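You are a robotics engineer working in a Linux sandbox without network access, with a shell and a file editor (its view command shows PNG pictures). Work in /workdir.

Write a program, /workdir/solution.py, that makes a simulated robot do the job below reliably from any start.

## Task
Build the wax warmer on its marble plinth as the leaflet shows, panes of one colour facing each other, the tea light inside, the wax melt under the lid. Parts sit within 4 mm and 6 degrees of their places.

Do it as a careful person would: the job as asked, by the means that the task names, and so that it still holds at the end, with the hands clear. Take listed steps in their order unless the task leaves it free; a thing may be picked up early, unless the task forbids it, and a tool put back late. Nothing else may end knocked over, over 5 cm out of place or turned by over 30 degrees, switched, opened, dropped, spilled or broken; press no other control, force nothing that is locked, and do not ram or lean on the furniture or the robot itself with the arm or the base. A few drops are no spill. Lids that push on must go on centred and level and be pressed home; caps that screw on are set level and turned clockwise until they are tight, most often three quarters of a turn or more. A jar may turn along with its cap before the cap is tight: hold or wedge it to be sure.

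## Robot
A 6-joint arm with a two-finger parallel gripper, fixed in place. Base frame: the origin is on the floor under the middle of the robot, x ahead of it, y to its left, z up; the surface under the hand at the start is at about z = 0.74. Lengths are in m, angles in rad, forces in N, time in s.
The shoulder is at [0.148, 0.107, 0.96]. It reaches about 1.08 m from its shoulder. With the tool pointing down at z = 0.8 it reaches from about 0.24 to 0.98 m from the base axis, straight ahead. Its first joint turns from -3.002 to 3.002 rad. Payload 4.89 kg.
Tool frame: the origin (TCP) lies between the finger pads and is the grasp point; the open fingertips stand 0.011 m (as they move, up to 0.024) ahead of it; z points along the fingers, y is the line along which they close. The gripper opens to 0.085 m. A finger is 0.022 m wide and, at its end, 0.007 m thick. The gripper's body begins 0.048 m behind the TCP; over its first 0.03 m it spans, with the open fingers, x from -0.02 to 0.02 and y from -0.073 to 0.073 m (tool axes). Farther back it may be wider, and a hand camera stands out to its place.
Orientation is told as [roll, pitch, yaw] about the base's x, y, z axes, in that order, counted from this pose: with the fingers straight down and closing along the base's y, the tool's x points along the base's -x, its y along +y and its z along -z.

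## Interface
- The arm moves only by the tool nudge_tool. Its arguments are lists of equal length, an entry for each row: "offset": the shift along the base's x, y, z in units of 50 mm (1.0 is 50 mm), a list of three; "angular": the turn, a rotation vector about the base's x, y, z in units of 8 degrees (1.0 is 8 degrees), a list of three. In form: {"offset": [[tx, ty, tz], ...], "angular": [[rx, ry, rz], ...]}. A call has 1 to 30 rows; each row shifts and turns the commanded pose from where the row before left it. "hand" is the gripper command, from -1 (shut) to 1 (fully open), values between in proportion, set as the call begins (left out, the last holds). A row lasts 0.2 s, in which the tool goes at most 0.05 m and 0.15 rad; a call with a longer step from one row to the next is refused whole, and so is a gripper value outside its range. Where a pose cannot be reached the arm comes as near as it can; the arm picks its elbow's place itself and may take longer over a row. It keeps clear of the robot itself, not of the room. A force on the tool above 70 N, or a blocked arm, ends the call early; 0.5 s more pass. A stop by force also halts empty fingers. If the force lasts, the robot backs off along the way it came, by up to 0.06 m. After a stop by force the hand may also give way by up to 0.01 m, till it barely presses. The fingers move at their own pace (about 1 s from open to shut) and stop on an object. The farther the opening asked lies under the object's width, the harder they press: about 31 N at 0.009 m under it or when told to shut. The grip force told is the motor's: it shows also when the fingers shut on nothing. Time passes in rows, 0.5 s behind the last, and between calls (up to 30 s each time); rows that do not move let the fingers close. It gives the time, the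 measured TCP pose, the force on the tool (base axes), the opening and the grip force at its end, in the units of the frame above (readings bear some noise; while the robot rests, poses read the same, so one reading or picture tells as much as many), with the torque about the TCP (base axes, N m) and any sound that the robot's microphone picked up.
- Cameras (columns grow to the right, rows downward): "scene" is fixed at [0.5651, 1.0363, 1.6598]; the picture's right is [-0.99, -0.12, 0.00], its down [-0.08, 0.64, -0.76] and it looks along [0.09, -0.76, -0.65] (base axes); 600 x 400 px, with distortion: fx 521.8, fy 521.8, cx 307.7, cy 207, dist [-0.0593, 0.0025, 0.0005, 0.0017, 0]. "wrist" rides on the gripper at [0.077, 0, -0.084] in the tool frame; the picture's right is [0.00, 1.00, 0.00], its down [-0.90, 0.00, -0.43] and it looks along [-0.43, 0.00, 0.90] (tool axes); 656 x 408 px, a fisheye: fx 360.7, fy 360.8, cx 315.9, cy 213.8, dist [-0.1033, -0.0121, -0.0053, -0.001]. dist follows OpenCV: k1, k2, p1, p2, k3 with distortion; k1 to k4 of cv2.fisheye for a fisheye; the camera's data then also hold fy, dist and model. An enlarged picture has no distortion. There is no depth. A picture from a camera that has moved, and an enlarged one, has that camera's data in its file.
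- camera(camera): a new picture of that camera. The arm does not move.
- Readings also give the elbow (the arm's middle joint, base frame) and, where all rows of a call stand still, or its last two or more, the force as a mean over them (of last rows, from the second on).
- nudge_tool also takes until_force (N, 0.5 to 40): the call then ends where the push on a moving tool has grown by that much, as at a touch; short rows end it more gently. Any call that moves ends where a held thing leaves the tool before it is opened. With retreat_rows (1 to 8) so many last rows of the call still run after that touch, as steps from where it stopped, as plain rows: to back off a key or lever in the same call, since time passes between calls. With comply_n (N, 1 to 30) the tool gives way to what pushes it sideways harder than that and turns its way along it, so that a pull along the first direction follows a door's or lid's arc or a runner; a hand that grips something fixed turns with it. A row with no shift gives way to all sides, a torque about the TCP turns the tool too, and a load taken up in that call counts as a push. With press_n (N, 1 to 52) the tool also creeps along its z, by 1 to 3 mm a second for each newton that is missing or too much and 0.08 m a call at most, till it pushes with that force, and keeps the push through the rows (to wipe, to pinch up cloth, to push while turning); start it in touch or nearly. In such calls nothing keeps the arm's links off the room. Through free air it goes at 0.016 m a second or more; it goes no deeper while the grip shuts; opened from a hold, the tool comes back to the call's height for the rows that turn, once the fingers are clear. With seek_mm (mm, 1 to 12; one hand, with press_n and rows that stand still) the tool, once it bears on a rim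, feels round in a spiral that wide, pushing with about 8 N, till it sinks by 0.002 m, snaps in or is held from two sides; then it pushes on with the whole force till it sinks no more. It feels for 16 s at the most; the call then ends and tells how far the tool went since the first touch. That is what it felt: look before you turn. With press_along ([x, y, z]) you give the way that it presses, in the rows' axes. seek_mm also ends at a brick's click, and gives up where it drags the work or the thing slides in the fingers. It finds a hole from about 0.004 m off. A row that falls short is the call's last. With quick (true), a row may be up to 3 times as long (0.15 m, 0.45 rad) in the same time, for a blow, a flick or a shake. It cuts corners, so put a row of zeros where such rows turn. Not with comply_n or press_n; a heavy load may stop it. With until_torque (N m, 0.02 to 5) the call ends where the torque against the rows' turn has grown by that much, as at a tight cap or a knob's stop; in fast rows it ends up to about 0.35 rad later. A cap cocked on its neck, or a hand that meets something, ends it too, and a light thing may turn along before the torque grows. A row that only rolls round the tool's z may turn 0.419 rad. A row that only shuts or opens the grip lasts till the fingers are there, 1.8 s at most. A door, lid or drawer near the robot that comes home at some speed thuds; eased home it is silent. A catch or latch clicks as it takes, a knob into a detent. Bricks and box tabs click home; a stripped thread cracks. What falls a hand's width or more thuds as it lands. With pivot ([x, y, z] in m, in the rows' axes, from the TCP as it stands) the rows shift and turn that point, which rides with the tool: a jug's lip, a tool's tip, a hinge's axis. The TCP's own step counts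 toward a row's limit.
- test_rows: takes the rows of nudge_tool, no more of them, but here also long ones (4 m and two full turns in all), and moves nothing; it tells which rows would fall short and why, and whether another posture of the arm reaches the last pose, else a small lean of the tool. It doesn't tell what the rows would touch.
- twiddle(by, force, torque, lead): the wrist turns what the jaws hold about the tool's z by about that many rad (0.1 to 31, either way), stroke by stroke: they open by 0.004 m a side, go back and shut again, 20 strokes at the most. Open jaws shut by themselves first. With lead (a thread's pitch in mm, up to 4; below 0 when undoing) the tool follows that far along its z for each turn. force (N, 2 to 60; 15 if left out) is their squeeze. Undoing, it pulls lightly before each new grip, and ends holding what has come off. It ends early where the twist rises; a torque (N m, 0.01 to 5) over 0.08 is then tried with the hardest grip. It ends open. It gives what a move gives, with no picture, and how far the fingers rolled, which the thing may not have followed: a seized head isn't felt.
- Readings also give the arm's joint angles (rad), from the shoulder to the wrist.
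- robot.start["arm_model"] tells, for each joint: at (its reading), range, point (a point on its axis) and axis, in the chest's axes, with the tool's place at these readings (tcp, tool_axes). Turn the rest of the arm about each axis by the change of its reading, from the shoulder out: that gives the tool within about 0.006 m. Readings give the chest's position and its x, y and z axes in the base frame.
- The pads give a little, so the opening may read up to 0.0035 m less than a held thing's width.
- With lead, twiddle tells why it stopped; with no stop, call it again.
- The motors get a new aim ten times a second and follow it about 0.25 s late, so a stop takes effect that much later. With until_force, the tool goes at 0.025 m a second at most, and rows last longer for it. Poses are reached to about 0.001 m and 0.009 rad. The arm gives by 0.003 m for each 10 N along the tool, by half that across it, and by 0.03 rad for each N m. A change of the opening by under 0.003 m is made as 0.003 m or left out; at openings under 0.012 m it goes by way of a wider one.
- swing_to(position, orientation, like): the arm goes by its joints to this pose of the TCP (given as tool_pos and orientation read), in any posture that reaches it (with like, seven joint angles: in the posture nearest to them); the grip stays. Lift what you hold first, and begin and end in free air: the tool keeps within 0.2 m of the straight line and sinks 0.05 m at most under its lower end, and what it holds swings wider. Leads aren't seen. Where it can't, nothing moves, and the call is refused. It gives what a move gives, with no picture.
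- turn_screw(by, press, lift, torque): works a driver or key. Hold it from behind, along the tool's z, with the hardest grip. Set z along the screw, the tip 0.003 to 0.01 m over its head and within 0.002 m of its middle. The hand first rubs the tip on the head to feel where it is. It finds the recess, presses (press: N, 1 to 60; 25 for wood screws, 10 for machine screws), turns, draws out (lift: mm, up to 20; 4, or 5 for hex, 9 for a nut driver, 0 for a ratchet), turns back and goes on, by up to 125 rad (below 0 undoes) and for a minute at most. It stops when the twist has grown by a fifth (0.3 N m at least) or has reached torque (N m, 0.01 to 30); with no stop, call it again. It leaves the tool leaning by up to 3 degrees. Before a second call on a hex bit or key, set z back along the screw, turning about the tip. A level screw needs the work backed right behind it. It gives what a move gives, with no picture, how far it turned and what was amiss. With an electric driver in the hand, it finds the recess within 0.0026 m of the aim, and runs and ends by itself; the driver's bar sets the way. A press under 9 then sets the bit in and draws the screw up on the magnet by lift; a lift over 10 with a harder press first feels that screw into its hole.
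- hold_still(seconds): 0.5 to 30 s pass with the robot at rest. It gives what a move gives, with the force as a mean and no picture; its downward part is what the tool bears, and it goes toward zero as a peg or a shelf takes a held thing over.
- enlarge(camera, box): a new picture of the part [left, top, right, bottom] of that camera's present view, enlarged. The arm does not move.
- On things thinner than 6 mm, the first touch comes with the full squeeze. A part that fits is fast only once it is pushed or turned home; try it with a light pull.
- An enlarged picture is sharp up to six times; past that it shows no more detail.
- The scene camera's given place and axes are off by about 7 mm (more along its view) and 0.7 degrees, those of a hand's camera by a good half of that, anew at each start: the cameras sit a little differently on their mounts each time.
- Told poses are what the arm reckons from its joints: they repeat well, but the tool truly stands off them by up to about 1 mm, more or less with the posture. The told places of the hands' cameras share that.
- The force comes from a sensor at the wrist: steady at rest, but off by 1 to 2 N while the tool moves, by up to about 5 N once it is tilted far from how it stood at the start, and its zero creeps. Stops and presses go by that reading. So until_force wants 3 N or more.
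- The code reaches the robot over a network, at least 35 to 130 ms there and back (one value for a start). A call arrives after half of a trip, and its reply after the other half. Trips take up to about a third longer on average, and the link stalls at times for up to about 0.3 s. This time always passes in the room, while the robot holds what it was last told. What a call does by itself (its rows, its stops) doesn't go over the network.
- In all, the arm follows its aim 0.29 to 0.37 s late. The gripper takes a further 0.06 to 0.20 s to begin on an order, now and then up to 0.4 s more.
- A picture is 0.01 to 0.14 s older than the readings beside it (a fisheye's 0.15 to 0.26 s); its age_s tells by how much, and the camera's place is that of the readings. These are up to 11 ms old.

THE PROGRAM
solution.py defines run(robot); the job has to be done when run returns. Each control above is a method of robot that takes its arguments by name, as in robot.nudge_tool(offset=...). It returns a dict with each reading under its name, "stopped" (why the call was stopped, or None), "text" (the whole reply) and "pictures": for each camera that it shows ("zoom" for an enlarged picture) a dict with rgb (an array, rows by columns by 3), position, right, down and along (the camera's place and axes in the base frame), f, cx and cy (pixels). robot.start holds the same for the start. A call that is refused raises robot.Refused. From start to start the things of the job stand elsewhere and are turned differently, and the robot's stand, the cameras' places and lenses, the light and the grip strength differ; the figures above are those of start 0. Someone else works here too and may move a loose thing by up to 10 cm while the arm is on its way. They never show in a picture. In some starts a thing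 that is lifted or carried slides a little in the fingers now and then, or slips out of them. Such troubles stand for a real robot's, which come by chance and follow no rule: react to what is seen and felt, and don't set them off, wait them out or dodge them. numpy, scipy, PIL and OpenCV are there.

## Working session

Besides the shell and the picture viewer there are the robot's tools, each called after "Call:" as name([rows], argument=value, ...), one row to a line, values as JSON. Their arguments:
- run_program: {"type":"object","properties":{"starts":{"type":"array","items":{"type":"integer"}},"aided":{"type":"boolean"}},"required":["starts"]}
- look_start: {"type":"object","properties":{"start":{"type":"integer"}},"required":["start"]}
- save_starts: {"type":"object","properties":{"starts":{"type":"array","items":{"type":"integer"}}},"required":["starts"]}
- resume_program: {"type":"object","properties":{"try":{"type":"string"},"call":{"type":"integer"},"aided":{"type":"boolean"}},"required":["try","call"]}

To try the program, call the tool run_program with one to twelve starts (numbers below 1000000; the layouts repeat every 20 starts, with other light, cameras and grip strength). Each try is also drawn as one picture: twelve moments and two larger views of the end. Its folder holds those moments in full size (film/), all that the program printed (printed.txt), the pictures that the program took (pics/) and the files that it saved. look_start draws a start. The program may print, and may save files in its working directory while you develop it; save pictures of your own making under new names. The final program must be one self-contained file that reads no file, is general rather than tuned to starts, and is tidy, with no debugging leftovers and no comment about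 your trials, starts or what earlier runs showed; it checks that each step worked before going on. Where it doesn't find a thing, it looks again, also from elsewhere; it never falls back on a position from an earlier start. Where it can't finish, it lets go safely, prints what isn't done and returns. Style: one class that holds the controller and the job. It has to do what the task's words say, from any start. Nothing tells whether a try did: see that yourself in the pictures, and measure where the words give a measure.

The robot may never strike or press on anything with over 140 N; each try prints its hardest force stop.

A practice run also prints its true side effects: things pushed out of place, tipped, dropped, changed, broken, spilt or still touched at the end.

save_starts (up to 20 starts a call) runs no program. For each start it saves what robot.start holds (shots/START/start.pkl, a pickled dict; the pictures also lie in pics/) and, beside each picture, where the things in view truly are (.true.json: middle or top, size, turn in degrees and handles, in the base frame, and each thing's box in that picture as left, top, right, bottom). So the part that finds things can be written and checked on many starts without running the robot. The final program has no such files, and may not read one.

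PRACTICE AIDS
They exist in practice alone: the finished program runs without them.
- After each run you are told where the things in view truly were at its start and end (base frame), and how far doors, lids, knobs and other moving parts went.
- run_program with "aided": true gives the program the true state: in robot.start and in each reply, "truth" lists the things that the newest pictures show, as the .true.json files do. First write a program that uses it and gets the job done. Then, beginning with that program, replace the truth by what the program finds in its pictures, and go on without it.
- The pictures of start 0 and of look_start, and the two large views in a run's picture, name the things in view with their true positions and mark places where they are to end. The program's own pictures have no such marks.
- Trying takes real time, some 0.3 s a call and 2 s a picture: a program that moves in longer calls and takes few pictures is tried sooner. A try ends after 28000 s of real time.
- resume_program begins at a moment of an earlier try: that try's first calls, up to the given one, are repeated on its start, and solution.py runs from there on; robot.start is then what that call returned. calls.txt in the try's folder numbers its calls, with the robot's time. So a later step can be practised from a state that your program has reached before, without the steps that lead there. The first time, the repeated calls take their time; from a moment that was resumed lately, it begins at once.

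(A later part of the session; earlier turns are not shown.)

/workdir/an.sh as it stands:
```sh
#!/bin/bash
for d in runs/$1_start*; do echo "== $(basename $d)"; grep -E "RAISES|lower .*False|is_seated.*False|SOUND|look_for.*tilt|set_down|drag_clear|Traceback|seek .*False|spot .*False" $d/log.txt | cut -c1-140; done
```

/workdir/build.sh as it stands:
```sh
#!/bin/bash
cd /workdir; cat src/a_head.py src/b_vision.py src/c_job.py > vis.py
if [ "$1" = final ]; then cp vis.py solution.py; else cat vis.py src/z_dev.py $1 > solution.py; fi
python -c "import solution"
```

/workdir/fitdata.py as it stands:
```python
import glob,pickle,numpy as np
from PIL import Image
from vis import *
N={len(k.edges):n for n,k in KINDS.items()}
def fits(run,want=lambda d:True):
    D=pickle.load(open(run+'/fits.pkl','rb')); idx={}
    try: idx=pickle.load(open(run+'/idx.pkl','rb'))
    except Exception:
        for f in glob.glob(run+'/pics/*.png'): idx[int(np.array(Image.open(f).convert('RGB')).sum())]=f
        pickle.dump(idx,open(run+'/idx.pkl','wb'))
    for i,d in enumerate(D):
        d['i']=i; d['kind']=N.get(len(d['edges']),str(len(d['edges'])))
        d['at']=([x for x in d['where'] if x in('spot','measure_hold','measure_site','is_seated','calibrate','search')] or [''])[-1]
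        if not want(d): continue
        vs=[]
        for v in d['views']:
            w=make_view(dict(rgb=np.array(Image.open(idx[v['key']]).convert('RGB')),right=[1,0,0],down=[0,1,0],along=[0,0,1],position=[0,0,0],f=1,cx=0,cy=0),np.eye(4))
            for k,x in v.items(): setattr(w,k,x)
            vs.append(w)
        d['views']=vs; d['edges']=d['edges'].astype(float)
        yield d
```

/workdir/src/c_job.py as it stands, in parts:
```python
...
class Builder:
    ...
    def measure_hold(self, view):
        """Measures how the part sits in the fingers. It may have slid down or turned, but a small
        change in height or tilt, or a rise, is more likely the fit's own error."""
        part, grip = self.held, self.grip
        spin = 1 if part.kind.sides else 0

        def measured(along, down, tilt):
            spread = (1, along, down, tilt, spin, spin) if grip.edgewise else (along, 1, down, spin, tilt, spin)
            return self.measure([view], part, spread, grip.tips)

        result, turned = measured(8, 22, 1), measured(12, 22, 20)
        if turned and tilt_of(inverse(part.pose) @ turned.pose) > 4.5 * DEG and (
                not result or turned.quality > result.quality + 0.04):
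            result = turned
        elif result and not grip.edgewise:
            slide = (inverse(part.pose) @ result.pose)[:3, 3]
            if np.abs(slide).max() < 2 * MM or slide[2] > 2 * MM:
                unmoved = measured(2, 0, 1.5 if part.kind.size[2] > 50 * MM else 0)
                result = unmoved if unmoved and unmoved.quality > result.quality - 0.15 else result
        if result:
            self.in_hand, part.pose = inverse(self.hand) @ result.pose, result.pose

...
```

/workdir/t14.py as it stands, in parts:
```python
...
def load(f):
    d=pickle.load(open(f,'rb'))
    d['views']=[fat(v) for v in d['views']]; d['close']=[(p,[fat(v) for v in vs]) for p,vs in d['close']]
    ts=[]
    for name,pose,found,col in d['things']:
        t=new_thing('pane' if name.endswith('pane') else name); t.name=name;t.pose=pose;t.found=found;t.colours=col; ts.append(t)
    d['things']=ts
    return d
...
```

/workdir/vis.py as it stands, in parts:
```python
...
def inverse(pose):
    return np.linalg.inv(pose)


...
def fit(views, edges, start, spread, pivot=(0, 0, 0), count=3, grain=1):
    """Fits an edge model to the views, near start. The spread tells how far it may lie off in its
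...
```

```bash
cd /workdir && cat > t41.py <<'E'
from fitdata import *
import collections,sys
R=collections.defaultdict(list)
for run in sorted(glob.glob('runs/02[45]_*'))[int(sys.argv[1])::2]:
    for d in fits(run,lambda d:d['at']=='measure_hold' and d['kind'] in('post','312') and d['spread'][0]==8):
        row=[]
        for sp in (d['spread'],(2,1,0,1,0,1),(2,1,0,1,1.5,1),(2,1,2,1,0.5,1)):
            f=fit(d['views'],d['edges'],d['start'],sp,*d['a'],**d['k']); o=inverse(d['start'])@f.pose
            row+=[o[0,3]*1e3,o[2,3]*1e3,np.degrees(Rotation.from_matrix(o[:3,:3]).as_rotvec()[1]),f.quality]
        R[d['kind']].append(row)
pickle.dump(dict(R),open('t41_%s.pkl'%sys.argv[1],'wb'))
E
(python t41.py 0 & python t41.py 1; wait); python - <<'E'
import pickle,numpy as np
np.set_printoptions(suppress=True,linewidth=200)
A=[pickle.load(open(f'/workdir/t41_{k}.pkl','rb')) for k in (0,1)]
for k in A[0]:
    v=np.array(A[0][k]+A[1][k]); v=v[np.abs(v[:,1])<2]; print(k,len(v))
    for j,n in enumerate(('free','tilt0','tilt1.5','z2 tilt.5')):
        w=v[:,4*j:4*j+4]; print('  ',n,'x',np.percentile(w[:,0],[0,5,50,95,100]).round(1),'z',np.percentile(w[:,1],[0,5,50,95,100]).round(1),'tilt',np.percentile(w[:,2],[0,5,50,95,100]).round(1),'q',np.percentile(w[:,3],[0,5,50]).round(2))
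E
```

```text
post 95
   free x [-2.7 -1.   0.4  1.4  3.5] z [-2.  -1.1  0.   0.9  1.5] tilt [-1.1 -0.3  0.1  0.5  1.1] q [0.69 0.71 0.79]
   tilt0 x [-2.  -1.   0.6  1.5  2.1] z [-0.  0.  0.  0.  0.] tilt [-0. -0.  0.  0.  0.] q [0.67 0.68 0.75]
   tilt1.5 x [-2.7 -1.4  0.2  1.3  2.2] z [0. 0. 0. 0. 0.] tilt [-1.3 -0.3  0.1  1.   1.3] q [0.68 0.7  0.77]
   z2 tilt.5 x [-2.8 -1.   0.3  1.2  1.6] z [-1.9 -1.2  0.1  0.9  1.5] tilt [-0.4 -0.3  0.1  0.4  1. ] q [0.68 0.7  0.79]
312 86
   free x [-1.2 -0.6  0.3  1.2  2.2] z [-1.  -0.7 -0.1  0.4  0.5] tilt [-0.7 -0.3  0.   0.4  0.5] q [0.81 0.86 0.94]
   tilt0 x [-1.  -0.6  0.2  1.   1.4] z [-0. -0.  0.  0.  0.] tilt [-0. -0. -0.  0.  0.] q [0.65 0.72 0.91]
   tilt1.5 x [-1.2 -0.6  0.2  1.1  2.2] z [-0.  0.  0.  0.  0.] tilt [-0.7 -0.3 -0.   0.4  0.6] q [0.74 0.79 0.93]
   z2 tilt.5 x [-1.2 -0.6  0.3  1.2  2.2] z [-1.  -0.7 -0.1  0.4  0.5] tilt [-0.6 -0.3  0.   0.4  0.5] q [0.81 0.86 0.94]
```

```bash
cd /workdir && for r in 015 016 017 024 025; do echo $r $(cat runs/${r}_*/log.txt 2>/dev/null| grep -E " lower " | awk '{$1="";$NF="";$(NF-1)="";print}' | sort | uniq -c | grep -E "False|post"); done; grep -n -A22 "def measure_hold" old/src_017/c_job.py; grep -h -B6 "lower post" runs/02[45]_*/log.txt | grep -E "measure_hold|lower post" | paste - - | sed 's/[][(),]/ /g' | awk '{print $4,$5,$8,$15}' | sort -k3 -n | awk '{if ($3>0.55||$3<-0.55||$4=="False") print}'
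```

```text
015
016
017 1 lower candle cup False 48 lower post True
024 3 lower post False 48 lower post True 11 lower top frame False
025 2 lower candle cup False 4 lower post False 48 lower post True
500:    def measure_hold(self, view):
501-        """Measures how the part sits in the fingers. It may have slid or turned, but a small change
502-        in height or tilt is more likely the fit's own error."""
503-        part, grip = self.held, self.grip
504-        spin = 1 if part.kind.sides else 0
505-
506-        def measured(along, down, tilt):
507-            spread = (1, along, down, tilt, spin, spin) if grip.edgewise else (along, 1, down, spin, tilt, spin)
508-            return self.measure([view], part, spread, grip.tips)
509-
510-        result, turned = measured(8, 22, 1), measured(12, 22, 20)
511-        if turned and tilt_of(inverse(part.pose) @ turned.pose) > 4.5 * DEG and (
512-                not result or turned.quality > result.quality + 0.05):
513-            result = turned
514-        elif result and np.abs((inverse(part.pose) @ result.pose)[:3, 3]).max() < 2 * MM:
515-            result = measured(2, 0, 1.5 if part.kind.size[2] > 50 * MM else 0) or result
516-        if result:
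517-            self.in_hand, part.pose = inverse(self.hand) @ result.pose, result.pose
518-
519-    def measure_site(self, view, step):
520-        """Measures what the part goes into; panes and the frame go by the tops of the posts, too."""
521-        host = step.host
522-        posts = self.posts if host is self.plinth and step.part.sort in ("pane", "top frame") else []
3.4 0.2 -1.1 False
-1.0 0.3 -0.5 False
-0.8 0.4 0.0 False
-1.5 0.4 0.6 True
0.7 -0.8 0.6 True
0.0 -0.7 0.7 True
0.8 -0.4 0.7 True
-0.7 0.5 0.9 True
-1.0 -0.4 0.9 True
-0.6 -0.7 1.0 True
-1.1 -0.6 1.1 False
-2.0 -0.8 1.2 False
-2.5 0.1 1.2 True
-1.3 0.4 1.3 False
-1.6 0.0 1.4 True
-3.1 -0.5 1.9 False
```

```bash
cd /workdir && sed -i 's/unmoved = measured(2, 0, 1.5 if part.kind.size\[2\] > 50 \* MM else 0)/unmoved = measured(2, 0, 0.5 if part.kind.size[2] > 50 * MM else 0)/' src/c_job.py && ./build.sh && grep -n "unmoved = " solution.py; cp -r src old/src_026
```

```text
1439:                unmoved = measured(2, 0, 0.5 if part.kind.size[2] > 50 * MM else 0)
```

Call:
run_program(starts=[88,89,90,91,92,93,94,95,96,97,98,99])

```text
start 88: the program ran to its end; ended at 561 s after 259 calls; force stops 0; side effects: none; picture: runs/026_start88/film.png
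truly, at the start (base frame, m): marble plinth middle [0.709, -0.152, 0.754], turned 85.0 degrees; grooved post middle [0.617, 0.017, 0.81], turned -75.0 degrees; grooved post middle [0.629, -0.03, 0.81], turned -75.0 degrees; grooved post middle [0.663, 0.029, 0.81], turned -75.0 degrees; grooved post middle [0.675, -0.018, 0.81], turned -75.0 degrees; orange pane middle [0.715, -0.271, 0.792], turned -1.0 degrees; green pane middle [0.714, -0.311, 0.792], turned -1.0 degrees; orange pane middle [0.713, -0.351, 0.792], turned -1.0 degrees; green pane middle [0.712, -0.391, 0.792], turned -1.0 degrees; top frame middle [0.738, 0.18, 0.747], turned -81.0 degrees; candle cup middle [0.579, -0.232, 0.751], turned 132.0 degrees; cream tea light middle [0.757, -0.597, 0.747], turned -108.0 degrees; melting dish middle [0.566, -0.38, 0.753], turned -62.0 degrees; wax melt middle [0.865, -0.493, 0.749], turned 79.0 degrees; pierced lid middle [0.824, 0.022, 0.759], turned 112.0 degrees; post block middle [0.646, 0.0, 0.755], turned -75.0 degrees
truly, at the end (base frame, m): marble plinth middle [0.709, -0.152, 0.754], turned 85.0 degrees; grooved post middle [0.668, -0.102, 0.81], turned -5.0 degrees; grooved post middle [0.659, -0.194, 0.81], turned -97.0 degrees; grooved post middle [0.759, -0.111, 0.81], turned -95.0 degrees; grooved post middle [0.75, -0.202, 0.81], turned -95.0 degrees; orange pane middle [0.713, -0.107, 0.812], turned -5.0 degrees; green pane middle [0.664, -0.147, 0.812], turned 85.0 degrees; top frame middle [0.708, -0.153, 0.863], turned -95.0 degrees; melting dish middle [0.708, -0.154, 0.875], turned -66.0 degrees; pierced lid middle [0.708, -0.154, 0.9], turned 107.0 degrees; post block middle [0.646, 0.0, 0.755], turned -75.0 degrees; pane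 stand middle [0.713, -0.331, 0.753], turned -1.0 degrees

start 89: the program ran to its end; ended at 574 s after 273 calls; force stops 0; side effects: none; picture: runs/026_start89/film.png
truly, at the start (base frame, m): marble plinth middle [0.64, -0.099, 0.754], turned 173.0 degrees; grooved post middle [0.596, 0.079, 0.81], turned -90.0 degrees; grooved post middle [0.596, 0.031, 0.81], turned -90.0 degrees; grooved post middle [0.644, 0.079, 0.81], turned -90.0 degrees; grooved post middle [0.644, 0.031, 0.81], turned -90.0 degrees; orange pane middle [0.677, -0.239, 0.792], turned 17.0 degrees; green pane middle [0.689, -0.277, 0.792], turned 17.0 degrees; orange pane middle [0.701, -0.316, 0.792], turned 17.0 degrees; green pane middle [0.713, -0.354, 0.792], turned 17.0 degrees; top frame middle [0.777, 0.138, 0.747], turned -11.0 degrees; candle cup middle [0.513, -0.342, 0.751], turned -135.0 degrees; cream tea light middle [0.619, -0.608, 0.747], turned -105.0 degrees; melting dish middle [0.703, -0.493, 0.753], turned 21.0 degrees; wax melt middle [0.562, -0.443, 0.749], turned -131.0 degrees; pierced lid middle [0.542, 0.158, 0.759], turned -176.0 degrees
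truly, at the end (base frame, m): marble plinth middle [0.64, -0.099, 0.754], turned 173.0 degrees; grooved post middle [0.6, -0.048, 0.81], turned 173.0 degrees; grooved post middle [0.589, -0.14, 0.81], turned -97.0 degrees; grooved post middle [0.692, -0.06, 0.81], turned -97.0 degrees; grooved post middle [0.681, -0.151, 0.81], turned -97.0 degrees; green pane middle [0.595, -0.093, 0.812], turned 83.0 degrees; orange pane middle [0.635, -0.146, 0.812], turned -7.0 degrees; top frame middle [0.641, -0.1, 0.863], turned -7.0 degrees; melting dish middle [0.641, -0.1, 0.875], turned 15.0 degrees; pierced lid middle [0.641, -0.1, 0.9], turned 177.0 degrees; post block middle [0.62, 0.055, 0.755], turned -90.0 degrees; pane stand middle [0.695, -0.296, 0.753], turned 17.0 degrees

start 90: the program ran to its end; ended at 601 s after 288 calls; force stops 0; side effects: none; picture: runs/026_start90/film.png
truly, at the start (base frame, m): marble plinth middle [0.601, -0.097, 0.754], turned 71.0 degrees; grooved post middle [0.536, 0.082, 0.81], turned -96.0 degrees; grooved post middle [0.53, 0.035, 0.81], turned -96.0 degrees; grooved post middle [0.583, 0.077, 0.81], turned -96.0 degrees; grooved post middle [0.578, 0.029, 0.81], turned -96.0 degrees; orange pane middle [0.586, -0.232, 0.792], turned -4.0 degrees; green pane middle [0.583, -0.272, 0.792], turned -4.0 degrees; orange pane middle [0.58, -0.311, 0.792], turned -4.0 degrees; green pane middle [0.578, -0.351, 0.792], turned -4.0 degrees; top frame middle [0.551, 0.244, 0.747], turned 104.0 degrees; candle cup middle [0.72, -0.526, 0.751], turned -5.0 degrees; cream tea light middle [0.789, -0.212, 0.747], turned -48.0 degrees; melting dish middle [0.776, -0.1, 0.753], turned -45.0 degrees;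 wax melt middle [0.562, -0.424, 0.749], turned 165.0 degrees; pierced lid middle [0.682, 0.455, 0.759], turned -8.0 degrees; post block middle [0.557, 0.056, 0.755], turned -96.0 degrees
truly, at the end (base frame, m): marble plinth middle [0.601, -0.097, 0.754], turned 71.0 degrees; grooved post middle [0.573, -0.038, 0.81], turned 162.0 degrees; grooved post middle [0.543, -0.125, 0.81], turned -110.0 degrees; grooved post middle [0.66, -0.069, 0.81], turned -109.0 degrees; grooved post middle [0.629, -0.155, 0.81], turned -108.0 degrees; orange pane middle [0.586, -0.141, 0.812], turned -20.0 degrees; green pane middle [0.559, -0.082, 0.812], turned 71.0 degrees; top frame middle [0.601, -0.097, 0.863], turned 71.0 degrees; melting dish middle [0.601, -0.097, 0.875], turned -79.0 degrees; pierced lid middle [0.601, -0.097, 0.9], turned -15.0 degrees; post block middle [0.557, 0.056, 0.755], turned -96.0 degrees; pane stand middle [0.582, -0.291, 0.753], turned -4.0 degrees
Trying again: the candle cup is not where it was.

start 91: the program ran to its end; ended at 595 s after 272 calls; force stops 0; side effects: none; picture: runs/026_start91/film.png
truly, at the start (base frame, m): marble plinth middle [0.83, -0.24, 0.754], turned -115.0 degrees; grooved post middle [0.632, 0.014, 0.81], turned -84.0 degrees; grooved post middle [0.637, -0.034, 0.81], turned -84.0 degrees; grooved post middle [0.68, 0.019, 0.81], turned -84.0 degrees; grooved post middle [0.685, -0.028, 0.81], turned -84.0 degrees; orange pane middle [0.582, -0.211, 0.792], turned -32.0 degrees; green pane middle [0.56, -0.245, 0.792], turned -32.0 degrees; orange pane middle [0.539, -0.279, 0.792], turned -32.0 degrees; green pane middle [0.518, -0.313, 0.792], turned -32.0 degrees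; top frame middle [0.715, 0.168, 0.747], turned 4.0 degrees; candle cup middle [0.819, -0.479, 0.751], turned 71.0 degrees; cream tea light middle [0.616, -0.447, 0.747], turned -91.0 degrees; melting dish middle [0.621, -0.567, 0.753], turned -122.0 degrees; wax melt middle [0.854, -0.568, 0.749], turned 8.0 degrees; pierced lid middle [0.479, 0.207, 0.759], turned 15.0 degrees; pane stand middle [0.55, -0.262, 0.753], turned -32.0 degrees
truly, at the end (base frame, m): marble plinth middle [0.83, -0.24, 0.754], turned -115.0 degrees; grooved post middle [0.808, -0.18, 0.81], turned -25.0 degrees; grooved post middle [0.769, -0.264, 0.81], turned -115.0 degrees; grooved post middle [0.891, -0.218, 0.81], turned -115.0 degrees; grooved post middle [0.853, -0.302, 0.81], turned -114.0 degrees; orange pane middle [0.85, -0.2, 0.812], turned -25.0 degrees; green pane middle [0.873, -0.26, 0.812], turned 65.0 degrees; green pane middle [0.789, -0.222, 0.812], turned 65.0 degrees; top frame middle [0.829, -0.242, 0.863], turned -25.0 degrees; melting dish middle [0.828, -0.242, 0.875], turned -132.0 degrees; pierced lid middle [0.828, -0.243, 0.9], turned 21.0 degrees; pane stand middle [0.55, -0.263, 0.753], turned -32.0 degrees; post block middle [0.659, -0.007, 0.755], turned -84.0 degrees; leaflet middle [1.053, -0.079, 0.873], turned -89.0 degrees

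start 92: the program ran to its end; ended at 840 s after 379 calls; force stops 0; side effects: none; picture: runs/026_start92/film.png
truly, at the start (base frame, m): marble plinth middle [0.84, 0.028, 0.754], turned 81.0 degrees; grooved post middle [0.589, 0.083, 0.81], turned -97.0 degrees; grooved post middle [0.583, 0.036, 0.81], turned -97.0 degrees; grooved post middle [0.636, 0.078, 0.81], turned -97.0 degrees; grooved post middle [0.631, 0.03, 0.81], turned -97.0 degrees; orange pane middle [0.607, -0.107, 0.792], turned 19.0 degrees; green pane middle [0.62, -0.145, 0.792], turned 19.0 degrees; orange pane middle [0.633, -0.183, 0.792], turned 19.0 degrees; green pane middle [0.646, -0.22, 0.792], turned 19.0 degrees; top frame middle [0.675, 0.245, 0.747], turned 6.0 degrees; candle cup middle [0.738, -0.435, 0.751], turned -48.0 degrees; cream tea light middle [0.446, -0.256, 0.747], turned -67.0 degrees; melting dish middle [0.804, -0.591, 0.753], turned 173.0 degrees; wax melt middle [0.751, -0.201, 0.749], turned 160.0 degrees; pierced lid middle [0.803, 0.35, 0.759], turned 28.0 degrees; post block middle [0.61, 0.057, 0.755], turned -97.0 degrees
truly, at the end (base frame, m): marble plinth middle [0.84, 0.028, 0.754], turned 81.0 degrees; grooved post middle [0.802, 0.08, 0.81], turned 170.0 degrees; grooved post middle [0.788, -0.01, 0.81], turned -98.0 degrees; grooved post middle [0.893, 0.066, 0.81], turned -99.0 degrees; grooved post middle [0.878, -0.025, 0.81], turned -99.0 degrees; orange pane middle [0.833, -0.017, 0.812], turned -9.0 degrees; green pane middle [0.885, 0.02, 0.812], turned 81.0 degrees; green pane middle [0.794, 0.034, 0.812], turned 81.0 degrees; top frame middle [0.841, 0.028, 0.863], turned -9.0 degrees; melting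 dish middle [0.841, 0.028, 0.875], turned 177.0 degrees; pierced lid middle [0.84, 0.028, 0.9], turned 34.0 degrees; post block middle [0.61, 0.057, 0.755], turned -97.0 degrees; pane stand middle [0.626, -0.162, 0.753], turned 20.0 degrees; leaflet middle [1.071, -0.064, 0.873], turned -96.0 degrees
Trying again: the orange pane has left the fingers.
Trying again: the fingers could not take the orange pane.
Trying again: the fingers could not take the orange pane.

start 93: the program ran to its end; ended at 1635 s after 955 calls; force stops 0; side effects: none; picture: runs/026_start93/film.png
truly, at the start (base frame, m): marble plinth middle [0.745, -0.106, 0.754], turned 91.0 degrees; grooved post middle [0.535, -0.01, 0.81], turned -83.0 degrees; grooved post middle [0.541, -0.058, 0.81], turned -83.0 degrees; grooved post middle [0.583, -0.004, 0.81], turned -83.0 degrees; grooved post middle [0.588, -0.052, 0.81], turned -83.0 degrees; orange pane middle [0.614, -0.238, 0.792], turned 14.0 degrees; green pane middle [0.624, -0.276, 0.792], turned 14.0 degrees; orange pane middle [0.633, -0.315, 0.792], turned 14.0 degrees; green pane middle [0.643, -0.354, 0.792], turned 14.0 degrees; top frame middle [0.691, 0.184, 0.747], turned -41.0 degrees; candle cup middle [0.748, -0.252, 0.751], turned 137.0 degrees; cream tea light middle [0.594, -0.146, 0.747], turned 8.0 degrees; melting dish middle [0.423, -0.435, 0.753], turned -18.0 degrees; wax melt middle [0.851, -0.448, 0.749], turned -26.0 degrees; pierced lid middle [0.453, 0.325, 0.759], turned 25.0 degrees; post block middle [0.562, -0.031, 0.755], turned -83.0 degrees
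truly, at the end (base frame, m): marble plinth middle [0.745, -0.106, 0.754], turned 91.0 degrees; grooved post middle [0.695, -0.058, 0.811], turned 1.0 degrees; grooved post middle [0.699, -0.155, 0.81], turned -89.0 degrees; grooved post middle [0.793, -0.056, 0.811], turned -89.0 degrees; grooved post middle [0.794, -0.154, 0.811], turned -89.0 degrees; orange pane middle [0.742, -0.055, 0.812], turned 3.0 degrees; green pane middle [0.793, -0.107, 0.812], turned 93.0 degrees; orange pane middle [0.746, -0.155, 0.812], turned 1.0 degrees; green pane middle [0.7, -0.107, 0.814], turned -91.0 degrees; top frame middle [0.769, 0.351, 0.747], turned 0.0 degrees; melting dish middle [0.423, -0.435, 0.753], turned -18.0 degrees; wax melt middle [0.851, -0.448, 0.749], turned -26.0 degrees; pierced lid middle [0.453, 0.325, 0.759], turned 25.0 degrees; post block middle [0.562, -0.031, 0.755], turned -83.0 degrees
Trying again: the top frame does not go in.
Trying again: the top frame does not go in.
Trying again: the top frame does not go in.
Trying again: the top frame does not go in.
Trying again: the top frame does not go in.
Trying again: the top frame does not go in.
Trying again: the top frame does not go in.
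Trying again: the top frame does not go in.
Trying again: the top frame does not go in.
Trying again: the top frame does not go in.
Stopped: the top frame could not be built in. Not built in: top frame, melting dish, wax melt, lid.

start 94: the program ran to its end; ended at 567 s after 276 calls; force stops 0; side effects: none; picture: runs/026_start94/film.png
truly, at the start (base frame, m): marble plinth middle [0.832, -0.124, 0.754], turned 13.0 degrees; grooved post middle [0.662, 0.133, 0.81], turned -60.0 degrees; grooved post middle [0.686, 0.092, 0.81], turned -60.0 degrees; grooved post middle [0.703, 0.157, 0.81], turned -60.0 degrees; grooved post middle [0.728, 0.116, 0.81], turned -60.0 degrees; orange pane middle [0.679, -0.183, 0.792], turned -8.0 degrees; green pane middle [0.673, -0.223, 0.792], turned -8.0 degrees; orange pane middle [0.668, -0.263, 0.792], turned -8.0 degrees; green pane middle [0.662, -0.302, 0.792], turned -8.0 degrees; top frame middle [0.62, -0.053, 0.747], turned 155.0 degrees; candle cup middle [0.446, -0.339, 0.751], turned -163.0 degrees; cream tea light middle [0.835, -0.45, 0.747], turned 132.0 degrees; melting dish middle [0.714, -0.4, 0.753], turned 116.0 degrees; wax melt middle [0.831, -0.293, 0.749], turned -16.0 degrees; pierced lid middle [0.661, 0.319, 0.759], turned 141.0 degrees; post block middle [0.695, 0.124, 0.755], turned -60.0 degrees
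truly, at the end (base frame, m): marble plinth middle [0.832, -0.124, 0.754], turned 13.0 degrees; grooved post middle [0.777, -0.089, 0.81], turned 13.0 degrees; grooved post middle [0.797, -0.179, 0.81], turned -78.0 degrees; grooved post middle [0.867, -0.069, 0.81], turned -78.0 degrees; grooved post middle [0.887, -0.159, 0.81], turned -76.0 degrees; orange pane middle [0.842, -0.169, 0.812], turned 13.0 degrees; green pane middle [0.788, -0.134, 0.812], turned -78.0 degrees; top frame middle [0.832, -0.123, 0.863], turned -167.0 degrees; melting dish middle [0.831, -0.123, 0.875], turned 114.0 degrees; pierced lid middle [0.83, -0.123, 0.9], turned 138.0 degrees; pane stand middle [0.671, -0.243, 0.753], turned -8.0 degrees; post block middle [0.695, 0.124, 0.755], turned -60.0 degrees; leaflet middle [1.05, -0.089, 0.873], turned -94.0 degrees

start 95: the program ran to its end; ended at 652 s after 322 calls; force stops 0; side effects: none; picture: runs/026_start95/film.png
truly, at the start (base frame, m): marble plinth middle [0.68, -0.059, 0.754], turned -163.0 degrees; grooved post middle [0.803, 0.012, 0.81], turned -87.0 degrees; grooved post middle [0.805, -0.036, 0.81], turned -87.0 degrees; grooved post middle [0.851, 0.014, 0.81], turned -87.0 degrees; grooved post middle [0.853, -0.034, 0.81], turned -87.0 degrees; orange pane middle [0.714, -0.215, 0.792], turned -1.0 degrees; green pane middle [0.713, -0.255, 0.792], turned -1.0 degrees; orange pane middle [0.712, -0.295, 0.792], turned -1.0 degrees; green pane middle [0.711, -0.335, 0.792], turned -1.0 degrees; top frame middle [0.622, 0.304, 0.747], turned 13.0 degrees; candle cup middle [0.911, -0.422, 0.751], turned -32.0 degrees; cream tea light middle [0.488, -0.214, 0.747], turned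 -33.0 degrees; melting dish middle [0.59, -0.502, 0.753], turned -68.0 degrees; wax melt middle [0.816, -0.183, 0.749], turned -66.0 degrees; pierced lid middle [0.849, 0.481, 0.759], turned 42.0 degrees; pane stand middle [0.712, -0.275, 0.753], turned -1.0 degrees
truly, at the end (base frame, m): marble plinth middle [0.68, -0.059, 0.754], turned -163.0 degrees; grooved post middle [0.622, -0.028, 0.81], turned 16.0 degrees; grooved post middle [0.649, -0.117, 0.81], turned -73.0 degrees; grooved post middle [0.71, -0.001, 0.81], turned -73.0 degrees; grooved post middle [0.737, -0.09, 0.81], turned -73.0 degrees; green pane middle [0.724, -0.047, 0.812], turned -73.0 degrees; orange pane middle [0.666, -0.015, 0.812], turned 17.0 degrees; green pane middle [0.636, -0.073, 0.812], turned -73.0 degrees; top frame middle [0.679, -0.06, 0.863], turned 17.0 degrees; melting dish middle [0.679, -0.061, 0.875], turned -65.0 degrees; pierced lid middle [0.679, -0.062, 0.9], turned 44.0 degrees; post block middle [0.828, -0.011, 0.755], turned -87.0 degrees; pane stand middle [0.712, -0.275, 0.753], turned -1.0 degrees
Trying again: the candle cup is not where it was.
Trying again: the candle cup has left the fingers.

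start 96: the program ran to its end; ended at 568 s after 277 calls; force stops 0; side effects: none; picture: runs/026_start96/film.png
truly, at the start (base frame, m): marble plinth middle [0.801, -0.15, 0.754], turned -141.0 degrees; grooved post middle [0.567, -0.065, 0.81], turned -64.0 degrees; grooved post middle [0.588, -0.108, 0.81], turned -64.0 degrees; grooved post middle [0.611, -0.044, 0.81], turned -64.0 degrees; grooved post middle [0.631, -0.087, 0.81], turned -64.0 degrees; orange pane middle [0.703, -0.31, 0.792], turned -14.0 degrees; green pane middle [0.693, -0.348, 0.792], turned -14.0 degrees; orange pane middle [0.683, -0.387, 0.792], turned -14.0 degrees; green pane middle [0.673, -0.426, 0.792], turned -14.0 degrees; top frame middle [0.647, 0.165, 0.747], turned 82.0 degrees; candle cup middle [0.832, -0.383, 0.751], turned -35.0 degrees; cream tea light middle [0.483, -0.487, 0.747], turned -72.0 degrees; melting dish middle [0.712, -0.576, 0.753], turned 177.0 degrees; wax melt middle [0.519, -0.255, 0.749], turned -125.0 degrees; pierced lid middle [0.559, 0.356, 0.759], turned 131.0 degrees
truly, at the end (base frame, m): marble plinth middle [0.801, -0.15, 0.754], turned -141.0 degrees; grooved post middle [0.736, -0.143, 0.81], turned 38.0 degrees; grooved post middle [0.794, -0.215, 0.81], turned -52.0 degrees; grooved post middle [0.809, -0.086, 0.81], turned -51.0 degrees; grooved post middle [0.866, -0.158, 0.81], turned -52.0 degrees; orange pane middle [0.772, -0.114, 0.812], turned 38.0 degrees; green pane middle [0.765, -0.18, 0.812], turned -51.0 degrees; top frame middle [0.801, -0.152, 0.863], turned 128.0 degrees; melting dish middle [0.802, -0.152, 0.875], turned -160.0 degrees; pierced lid middle [0.802, -0.152, 0.9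], turned 124.0 degrees; post block middle [0.599, -0.076, 0.755], turned -64.0 degrees; pane stand middle [0.688, -0.368, 0.753], turned -14.0 degrees; leaflet middle [1.016, -0.234, 0.873], turned -90.0 degrees

start 97: the program ran to its end; ended at 575 s after 271 calls; force stops 0; side effects: none; picture: runs/026_start97/film.png
truly, at the start (base frame, m): marble plinth middle [0.836, -0.114, 0.754], turned -103.0 degrees; grooved post middle [0.565, 0.038, 0.81], turned -120.0 degrees; grooved post middle [0.541, -0.004, 0.81], turned -120.0 degrees; grooved post middle [0.607, 0.013, 0.81], turned -120.0 degrees; grooved post middle [0.582, -0.028, 0.81], turned -120.0 degrees; orange pane middle [0.667, -0.106, 0.792], turned 8.0 degrees; green pane middle [0.672, -0.146, 0.792], turned 8.0 degrees; orange pane middle [0.678, -0.186, 0.792], turned 8.0 degrees; green pane middle [0.683, -0.225, 0.792], turned 8.0 degrees; top frame middle [0.779, 0.156, 0.747], turned -79.0 degrees; candle cup middle [0.636, -0.579, 0.751], turned 60.0 degrees; cream tea light middle [0.541, -0.16, 0.747], turned 103.0 degrees; melting dish middle [0.791, -0.298, 0.753], turned -88.0 degrees; wax melt middle [0.631, -0.366, 0.749], turned -68.0 degrees; pierced lid middle [0.525, 0.301, 0.759], turned 10.0 degrees
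truly, at the end (base frame, m): marble plinth middle [0.836, -0.114, 0.754], turned -103.0 degrees; grooved post middle [0.802, -0.058, 0.81], turned 167.0 degrees; grooved post middle [0.78, -0.148, 0.81], turned -105.0 degrees; grooved post middle [0.891, -0.08, 0.81], turned -103.0 degrees; grooved post middle [0.87, -0.169, 0.81], turned -104.0 degrees; orange pane middle [0.846, -0.069, 0.812], turned -14.0 degrees; green pane middle [0.791, -0.103, 0.812], turned 77.0 degrees; top frame middle [0.835, -0.114, 0.863], turned -103.0 degrees; melting dish middle [0.835, -0.114, 0.875], turned -87.0 degrees; pierced lid middle [0.835, -0.114, 0.9], turned 12.0 degrees; pane stand middle [0.675, -0.166, 0.753], turned 8.0 degrees; post block middle [0.574, 0.005, 0.755], turned -120.0 degrees; leaflet middle [1.086, -0.054, 0.873], turned -96.0 degrees

start 98: the program ran to its end; ended at 574 s after 273 calls; force stops 0; side effects: none; picture: runs/026_start98/film.png
truly, at the start (base frame, m): marble plinth middle [0.442, -0.091, 0.754], turned 180.0 degrees; grooved post middle [0.547, 0.102, 0.81], turned -87.0 degrees; grooved post middle [0.549, 0.054, 0.81], turned -87.0 degrees; grooved post middle [0.595, 0.104, 0.81], turned -87.0 degrees; grooved post middle [0.597, 0.056, 0.81], turned -87.0 degrees; orange pane middle [0.638, -0.137, 0.792], turned 13.0 degrees; green pane middle [0.647, -0.176, 0.792], turned 13.0 degrees; orange pane middle [0.656, -0.215, 0.792], turned 13.0 degrees; green pane middle [0.665, -0.254, 0.792], turned 13.0 degrees; top frame middle [0.724, 0.058, 0.747], turned -109.0 degrees; candle cup middle [0.482, -0.408, 0.751], turned -53.0 degrees; cream tea light middle [0.592, -0.429, 0.747], turned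 -124.0 degrees; melting dish middle [0.687, -0.463, 0.753], turned 13.0 degrees; wax melt middle [0.631, -0.342, 0.749], turned -139.0 degrees; pierced lid middle [0.721, 0.371, 0.759], turned -27.0 degrees
truly, at the end (base frame, m): marble plinth middle [0.442, -0.091, 0.754], turned 180.0 degrees; grooved post middle [0.396, -0.045, 0.81], turned -1.0 degrees; grooved post middle [0.396, -0.137, 0.81], turned -90.0 degrees; grooved post middle [0.488, -0.046, 0.81], turned -89.0 degrees; grooved post middle [0.488, -0.138, 0.81], turned -90.0 degrees; orange pane middle [0.442, -0.046, 0.812], turned 0.0 degrees; green pane middle [0.396, -0.091, 0.812], turned 90.0 degrees; top frame middle [0.442, -0.091, 0.863], turned -91.0 degrees; melting dish middle [0.441, -0.091, 0.875], turned 11.0 degrees; pierced lid middle [0.442, -0.091, 0.9], turned -28.0 degrees; post block middle [0.572, 0.079, 0.755], turned -87.0 degrees

start 99: the program ran to its end; ended at 617 s after 296 calls; force stops 0; side effects: none; picture: runs/026_start99/film.png
truly, at the start (base frame, m): marble plinth middle [0.423, -0.047, 0.754], turned 96.0 degrees; grooved post middle [0.548, 0.097, 0.81], turned -81.0 degrees; grooved post middle [0.556, 0.049, 0.81], turned -81.0 degrees; grooved post middle [0.596, 0.104, 0.81], turned -81.0 degrees; grooved post middle [0.603, 0.057, 0.81], turned -81.0 degrees; orange pane middle [0.66, -0.084, 0.792], turned -32.0 degrees; green pane middle [0.639, -0.118, 0.792], turned -32.0 degrees; orange pane middle [0.618, -0.152, 0.792], turned -32.0 degrees; green pane middle [0.597, -0.186, 0.792], turned -32.0 degrees; top frame middle [0.657, 0.244, 0.747], turned -8.0 degrees; candle cup middle [0.511, -0.364, 0.751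], turned 146.0 degrees; cream tea light middle [0.663, -0.337, 0.747], turned 173.0 degrees; melting dish middle [0.585, -0.466, 0.753], turned 112.0 degrees; wax melt middle [0.282, -0.245, 0.749], turned 138.0 degrees; pierced lid middle [0.49, 0.41, 0.759], turned 130.0 degrees; pane stand middle [0.629, -0.135, 0.753], turned -32.0 degrees
truly, at the end (base frame, m): marble plinth middle [0.423, -0.047, 0.754], turned 96.0 degrees; grooved post middle [0.373, -0.006, 0.81], turned 8.0 degrees; grooved post middle [0.383, -0.097, 0.81], turned -84.0 degrees; grooved post middle [0.464, 0.004, 0.81], turned -84.0 degrees; grooved post middle [0.474, -0.087, 0.81], turned -84.0 degrees; green pane middle [0.379, -0.052, 0.812], turned -84.0 degrees; orange pane middle [0.428, -0.093, 0.812], turned 7.0 degrees; top frame middle [0.423, -0.047, 0.863], turned 6.0 degrees; melting dish middle [0.423, -0.047, 0.875], turned 118.0 degrees; pierced lid middle [0.423, -0.047, 0.9], turned 133.0 degrees; post block middle [0.576, 0.077, 0.755], turned -81.0 degrees
Trying again: the top frame has left the fingers.
```

```bash
cd /workdir && ./an.sh 026 | grep -v "top frame False" | head -60; awk '/install orange pane/,/install top frame/' runs/026_start93/log.txt | cut -c1-160 | grep -v -E "12, 1, 22|choose_grip|set_opening|approach|travel" | head -120
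```

```text
== 026_start88
== 026_start89
== 026_start90
  64.5   spot candle cup (False, [720.0, -528.0, 740.0, 0.0, 0.0, 0.0]) cpu 0.4
  64.5 approach RAISES the candle cup is not where it was
  85.9   look_for candle cup ([804.0, -540.0, 751.5, 0.0, 0.0, 0.0], 'tilt 0', None) cpu 0.7
== 026_start91
== 026_start92
 288.1 travel RAISES the orange pane has left the fingers
 288.1 put RAISES the orange pane has left the fingers
 322.6   look_for orange pane ([626.6, -162.6, 801.7, 147.0, 25.0, 6.7], 'tilt 149', None) cpu 17.9
 360.2 take RAISES the fingers could not take the orange pane
 394.6   look_for orange pane ([622.8, -163.7, 801.9, -30.7, -7.2, 17.9], 'tilt 31', None) cpu 18.1
 434.5 take RAISES the fingers could not take the orange pane
 469.3   look_for orange pane ([630.5, -160.4, 803.2, 146.5, 23.9, 2.4], 'tilt 148', None) cpu 19.9
== 026_start93
 381.0   lower green pane False cpu 0.0
 447.1   lower green pane False cpu 0.0
 466.0   lower green pane False cpu 0.0
 594.9 put RAISES the top frame does not go in
 594.9 set_down
 701.7 put RAISES the top frame does not go in
 701.7 set_down
 813.2 put RAISES the top frame does not go in
 813.2 set_down
 927.1 put RAISES the top frame does not go in
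 927.1 set_down
1044.6 put RAISES the top frame does not go in
1044.6 set_down
1159.1 put RAISES the top frame does not go in
1159.1 set_down
1275.8 put RAISES the top frame does not go in
1275.8 set_down
1390.4 put RAISES the top frame does not go in
1390.4 set_down
1501.6 put RAISES the top frame does not go in
1501.6 set_down
1621.2 put RAISES the top frame does not go in
1621.2 install RAISES the top frame could not be built in
== 026_start94
== 026_start95
  65.0   spot candle cup (False, [910.0, -424.0, 740.0, 0.0, 0.0, -30.0]) cpu 0.4
  65.0 approach RAISES the candle cup is not where it was
  85.5   look_for candle cup ([836.0, -428.0, 751.5, 0.0, 0.0, -30.0], 'tilt 0', None) cpu 0.7
 107.8 travel RAISES the candle cup has left the fingers
 107.8 put RAISES the candle cup has left the fingers
 128.2   look_for candle cup ([836.0, -424.0, 751.5, 0.0, 0.0, 0.0], 'tilt 0', None) cpu 0.7
 161.6   lower candle cup False cpu 0.0
== 026_start96
== 026_start97
== 026_start98
== 026_start99
 454.0 feel RAISES the top frame has left the fingers
 454.0 take RAISES the top frame has left the fingers
 475.5   look_for top frame ([656.0, 244.0, 747.0, 0.0, -0.0, -8.2], 'tilt 0', None) cpu 1.8
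 261.6 install orange pane
 266.7   fit#54 448 [8, 8, 0, 0, 0, 4] d [0.7, -2.1, -0.0, 0.0, -0.0, 1.6] q 0.83 n 182
 266.7   fit#55 288 [2, 2, 0, 2, 2, 3] d [-0.6, -1.0, -0.0, -0.2, 0.6, -0.1] q 0.94 n 80
 266.7   spot orange pane (True, [614.7, -238.8, 748.0, 0.0, 0.0, 13.5]) cpu 0.6
 266.7 take orange pane
 268.9   settle [-0.1, -0.1, 0.4, 0.0, 0.1, -0.2] cpu 0.0
 272.4   feel (False, 'left', [-0.3, -0.2, 0.4], 'F', [0.2, -0.2, 0.3], [0.04, 0.03, 0.01]) cpu 0.0
 277.1   feel (False, 'left', [-0.3, 0.4, 0.5], 'F', [0.6, 0.2, -1.1], [-0.02, 0.08, -0.02]) cpu 0.0
 277.1 put orange pane
 280.3   fit#56 312 [8, 1, 22, 1, 1, 1] d [0.7, -0.2, -0.6, 0.5, -0.2, 0.2] q 0.90 n 143
 280.3   fit#58 312 [2.0, 1.0, 0.0, 1.0, 0.5, 1.0] d [0.6, -0.6, 0.0, 0.3, -0.3, -0.2] q 0.80 n 143
 280.3   measure_hold (None, [0.9, -0.6, -87.7, 0.3, -0.3, -0.2]) cpu 0.8
 280.3   fit#59 1554 [4.0, 4.0, 0.0, 0.0, 0.0, 1.5] d [-0.5, 0.4, -0.0, 0.0, 0.0, 0.3] q 0.49 n 553
 283.3   settle [-0.0, 0.3, 0.9, 0.1, -0.0, -0.1] cpu 0.0
 285.4   feel (False, 'left', [0.2, 0.3, 1.0], 'F', [0.4, -0.1, -0.8], [0.04, 0.06, 0.0]) cpu 0.0
 292.5   feel (False, 'left', [-0.7, 0.4, 0.9], 'F', [-2.5, -0.6, 0.6], [-0.01, 0.27, 0.01]) cpu 0.0
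 294.4   feel (True, 'left', [-1.0, 0.4, 8.9], 'F', [0.4, -0.1, -1.1], [0.01, 0.12, 0.0]) cpu 0.0
 294.4   lower orange pane True cpu 0.0
 300.0   fit#60 288 [3, 3, 4, 4, 4, 4] d [0.0, -0.1, 0.0, -0.4, -0.2, 0.1] q 0.88 n 40
 300.0   is_seated orange pane True cpu 0.2
 300.0 install orange pane
 305.6   fit#61 448 [8, 8, 0, 0, 0, 4] d [0.2, 0.1, 0.0, 0.0, -0.0, -0.0] q 0.87 n 243
 305.6   fit#62 288 [2, 2, 0, 2, 2, 3] d [-0.3, -0.1, -0.0, 0.4, -0.2, 0.0] q 0.98 n 106
 305.6   spot orange pane (True, [633.8, -315.4, 748.0, 0.0, 0.0, 13.7]) cpu 0.5
 305.6 take orange pane
 309.4   settle [-0.2, -0.2, 0.3, 0.0, 0.0, 0.0] cpu 0.0
 312.7   feel (False, 'left', [0.1, -0.1, 0.3], 'F', [0.6, -0.2, 0.0], [0.04, 0.08, 0.01]) cpu 0.0
 317.4   feel (False, 'left', [0.3, 0.1, 0.8], 'F', [0.7, -0.1, -1.4], [0.03, 0.11, 0.0]) cpu 0.0
 317.4 put orange pane
 320.3   fit#63 312 [8, 1, 22, 1, 1, 1] d [0.4, -0.5, -0.2, 0.4, -0.1, -0.5] q 0.92 n 143
 320.3   fit#65 312 [2.0, 1.0, 0.0, 1.0, 0.5, 1.0] d [0.3, -0.5, 0.0, 0.4, -0.1, -0.5] q 0.92 n 143
 320.3   measure_hold (None, [0.2, -0.5, -87.6, 0.4, -0.1, -0.5]) cpu 0.8
 320.3   fit#66 1554 [4.0, 4.0, 0.0, 0.0, 0.0, 1.5] d [0.4, -0.3, -0.0, 0.0, -0.0, -0.2] q 0.46 n 496
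 323.2   settle [0.0, 0.1, 0.2, 0.1, 0.1, 0.1] cpu 0.0
 325.4   feel (False, 'left', [0.6, 0.1, 0.0], 'F', [0.5, -0.1, -0.4], [0.03, 0.07, 0.0]) cpu 0.0
 332.4   feel (False, 'left', [0.1, -0.2, 0.4], 'F', [0.1, -0.1, 0.1], [0.03, 0.02, 0.01]) cpu 0.0
 334.8   feel (True, 'left', [0.2, -0.2, 4.2], 'F', [0.4, 0.2, 0.4], [-0.02, 0.04, 0.02]) cpu 0.0
 334.8   lower orange pane True cpu 0.0
 340.4   fit#67 288 [3, 3, 4, 4, 4, 4] d [0.0, -0.1, 0.0, -0.1, 0.3, 0.3] q 0.89 n 38
 340.4   is_seated orange pane True cpu 0.2
 340.4 install green pane
 345.0   fit#68 448 [8, 8, 0, 0, 0, 4] d [0.2, -0.1, 0.0, 0.0, -0.0, 0.0] q 0.80 n 259
 345.0   fit#69 288 [2, 2, 0, 2, 2, 3] d [-0.3, 0.2, -0.0, 0.4, -0.2, 0.1] q 0.91 n 106
 345.0   spot green pane (True, [643.3, -354.1, 748.0, 0.0, 0.0, 13.7]) cpu 0.6
 345.0 take green pane
 350.3   settle [0.5, 0.2, -0.0, 0.0, 0.1, -0.4] cpu 0.0
 353.6   feel (False, 'left', [0.5, 0.2, 0.3], 'F', [0.5, 0.0, 0.3], [0.02, 0.06, 0.01]) cpu 0.0
 358.3   feel (False, 'left', [0.5, 0.3, -0.0], 'F', [0.6, -0.1, -1.2], [0.03, 0.09, -0.01]) cpu 0.0
 358.3 put green pane
 363.1   fit#70 312 [8, 1, 22, 1, 1, 1] d [-0.4, -0.5, -0.4, 0.4, 0.1, -0.6] q 0.91 n 142
 363.1   fit#72 312 [2.0, 1.0, 0.0, 1.0, 0.5, 1.0] d [-0.6, -0.5, 0.0, 0.4, 0.1, -0.6] q 0.90 n 142
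 363.1   measure_hold (None, [-1.0, -0.5, -87.8, 0.4, 0.1, -0.6]) cpu 0.8
 363.1   fit#73 1554 [4.0, 4.0, 0.0, 0.0, 0.0, 1.5] d [0.4, 0.8, 0.0, 0.0, -0.0, -1.0] q 0.47 n 485
 369.2   settle [0.9, 0.3, -0.5, 0.0, -0.2, 0.2] cpu 0.0
 371.3   feel (False, 'left', [0.1, 0.4, -0.4], 'F', [0.6, 0.2, -0.3], [-0.03, 0.08, 0.0]) cpu 0.0
 377.5   feel (True, 'left', [1.3, -0.2, 22.9], 'F', [0.5, -2.0, -0.9], [-0.12, 0.1, 0.0]) cpu 0.0
 381.0   lower green pane False cpu 0.0
 382.4   fit#74 312 [8, 1, 22, 1, 1, 1] d [-0.0, 0.0, -0.2, 0.0, 0.0, 0.0] q 0.92 n 142
 382.4   fit#76 312 [2.0, 1.0, 0.0, 1.0, 0.5, 1.0] d [-0.1, 0.0, -0.0, 0.0, -0.0, 0.0] q 0.92 n 142
 382.4   measure_hold (None, [-1.1, -0.5, -87.8, 0.4, 0.0, -0.5]) cpu 0.8
 382.4   fit#77 1554 [4.0, 4.0, 0.0, 0.0, 0.0, 1.5] d [0.1, -0.1, 0.0, 0.0, -0.0, 0.1] q 0.46 n 531
 388.4   settle [1.1, 0.2, 0.3, 0.2, -0.2, -0.3] cpu 0.0
 390.6   feel (False, 'left', [1.0, 0.4, 0.0], 'F', [0.8, -0.2, -0.5], [0.05, 0.12, 0.0]) cpu 0.0
 397.9   feel (True, 'left', [2.2, -0.4, 1.9], 'F', [0.9, -2.9, -2.1], [-0.35, 0.06, -0.02]) cpu 0.0
 397.9   lower green pane True cpu 0.0
 403.8   fit#78 288 [3, 3, 4, 4, 4, 4] d [-0.0, -0.4, 0.0, -0.6, -0.5, -0.1] q 0.97 n 38
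 403.8   is_seated green pane True cpu 0.2
 403.8 install green pane
 410.4   fit#79 448 [8, 8, 0, 0, 0, 4] d [-0.3, 0.2, -0.0, 0.0, -0.0, -0.0] q 0.94 n 308
 410.4   fit#80 288 [2, 2, 0, 2, 2, 3] d [-0.4, -0.1, -0.0, 0.5, -0.3, -0.2] q 0.94 n 81
 410.4   spot green pane (True, [624.2, -276.5, 748.0, 0.0, 0.0, 13.4]) cpu 0.6
 410.4 take green pane
 415.7   settle [-0.0, -0.1, -0.3, -0.0, -0.2, -0.1] cpu 0.0
 419.1   feel (False, 'left', [0.0, 0.1, 0.4], 'F', [0.5, 0.1, 0.5], [0.01, 0.07, 0.0]) cpu 0.0
 423.3   feel (False, 'left', [-0.2, 0.1, 1.2], 'F', [0.0, 0.0, -1.2], [0.02, -0.01, -0.02]) cpu 0.0
 423.3 put green pane
 427.6   fit#81 312 [8, 1, 22, 1, 1, 1] d [0.1, -0.3, -0.6, 0.5, 0.2, 1.4] q 0.80 n 143
 427.6   fit#83 312 [2.0, 1.0, 0.0, 1.0, 0.5, 1.0] d [0.0, -1.2, 0.0, 0.3, 0.1, 0.4] q 0.76 n 143
 427.6   measure_hold (None, [-0.0, -1.2, -87.8, 0.3, 0.1, 0.4]) cpu 0.9
 427.6   fit#84 1554 [4.0, 4.0, 0.0, 0.0, 0.0, 1.5] d [-0.2, -4.4, -0.0, -0.0, -0.0, 1.7] q 0.39 n 415
 433.7   settle [-0.5, -0.6, -0.1, -0.1, -0.0, 0.2] cpu 0.0
 435.8   feel (False, 'left', [-0.6, -0.7, 0.4], 'F', [0.5, -0.3, -0.2], [0.06, 0.07, 0.02]) cpu 0.0
 443.0   feel (True, 'left', [0.8, -0.5, 4.7], 'F', [0.1, 1.6, -1.8], [0.28, 0.06, -0.01]) cpu 0.0
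 447.1   lower green pane False cpu 0.0
 448.5   fit#85 312 [8, 1, 22, 1, 1, 1] d [-0.0, -0.3, -0.5, 0.1, 0.1, -0.9] q 0.88 n 143
 448.5   fit#87 312 [2.0, 1.0, 0.0, 1.0, 0.5, 1.0] d [-0.2, -0.3, 0.0, 0.0, 0.0, -0.9] q 0.80 n 143
 448.5   measure_hold (None, [-0.2, -1.5, -87.8, 0.3, 0.2, -0.5]) cpu 0.9
 448.5   fit#88 1554 [4.0, 4.0, 0.0, 0.0, 0.0, 1.5] d [0.0, -0.9, -0.0, -0.0, -0.0, -0.6] q 0.43 n 444
 453.1   settle [0.1, -0.2, 0.5, -0.1, -0.1, 0.3] cpu 0.0
 455.3   feel (False, 'left', [-0.1, -0.4, 0.7], 'F', [0.1, -0.8, -0.3], [0.13, 0.01, 0.02]) cpu 0.0
 462.1   feel (True, 'left', [1.1, -0.5, 10.9], 'F', [0.0, 3.4, -1.6], [0.27, 0.09, -0.02]) cpu 0.0
 466.0   lower green pane False cpu 0.0
 467.4   fit#89 312 [8, 1, 22, 1, 1, 1] d [0.3, -0.2, -0.6, -0.1, 0.0, -0.1] q 0.96 n 141
 467.4   fit#91 312 [2.0, 1.0, 0.0, 1.0, 0.5, 1.0] d [0.2, -0.2, 0.0, -0.1, -0.0, -0.1] q 0.86 n 140
 467.4   measure_hold (None, [0.0, -1.7, -87.8, 0.2, 0.1, -0.7]) cpu 0.9
 467.4   fit#92 1554 [4.0, 4.0, 0.0, 0.0, 0.0, 1.5] d [-0.2, 0.6, -0.0, -0.0, -0.0, 0.7] q 0.43 n 486
 473.5   settle [-0.1, 0.8, 0.2, 0.0, -0.2, 0.2] cpu 0.0
 475.6   feel (False, 'left', [-0.3, 0.3, -0.7], 'F', [0.4, -0.1, -0.4], [0.04, 0.05, 0.0]) cpu 0.0
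 482.7   feel (False, 'left', [1.2, 0.2, 1.0], 'F', [0.4, 3.2, 2.4], [0.3, 0.11, 0.01]) cpu 0.0
 484.8   feel (True, 'left', [1.2, 0.3, 8.2], 'F', [0.2, 2.2, -1.7], [0.2, 0.08, 0.0]) cpu 0.0
 484.8   lower green pane True cpu 0.0
 490.3   fit#93 288 [3, 3, 4, 4, 4, 4] d [0.0, -0.3, 0.0, -0.7, -0.6, 0.1] q 0.90 n 40
 490.3   is_seated green pane True cpu 0.2
 490.3 install top frame
```

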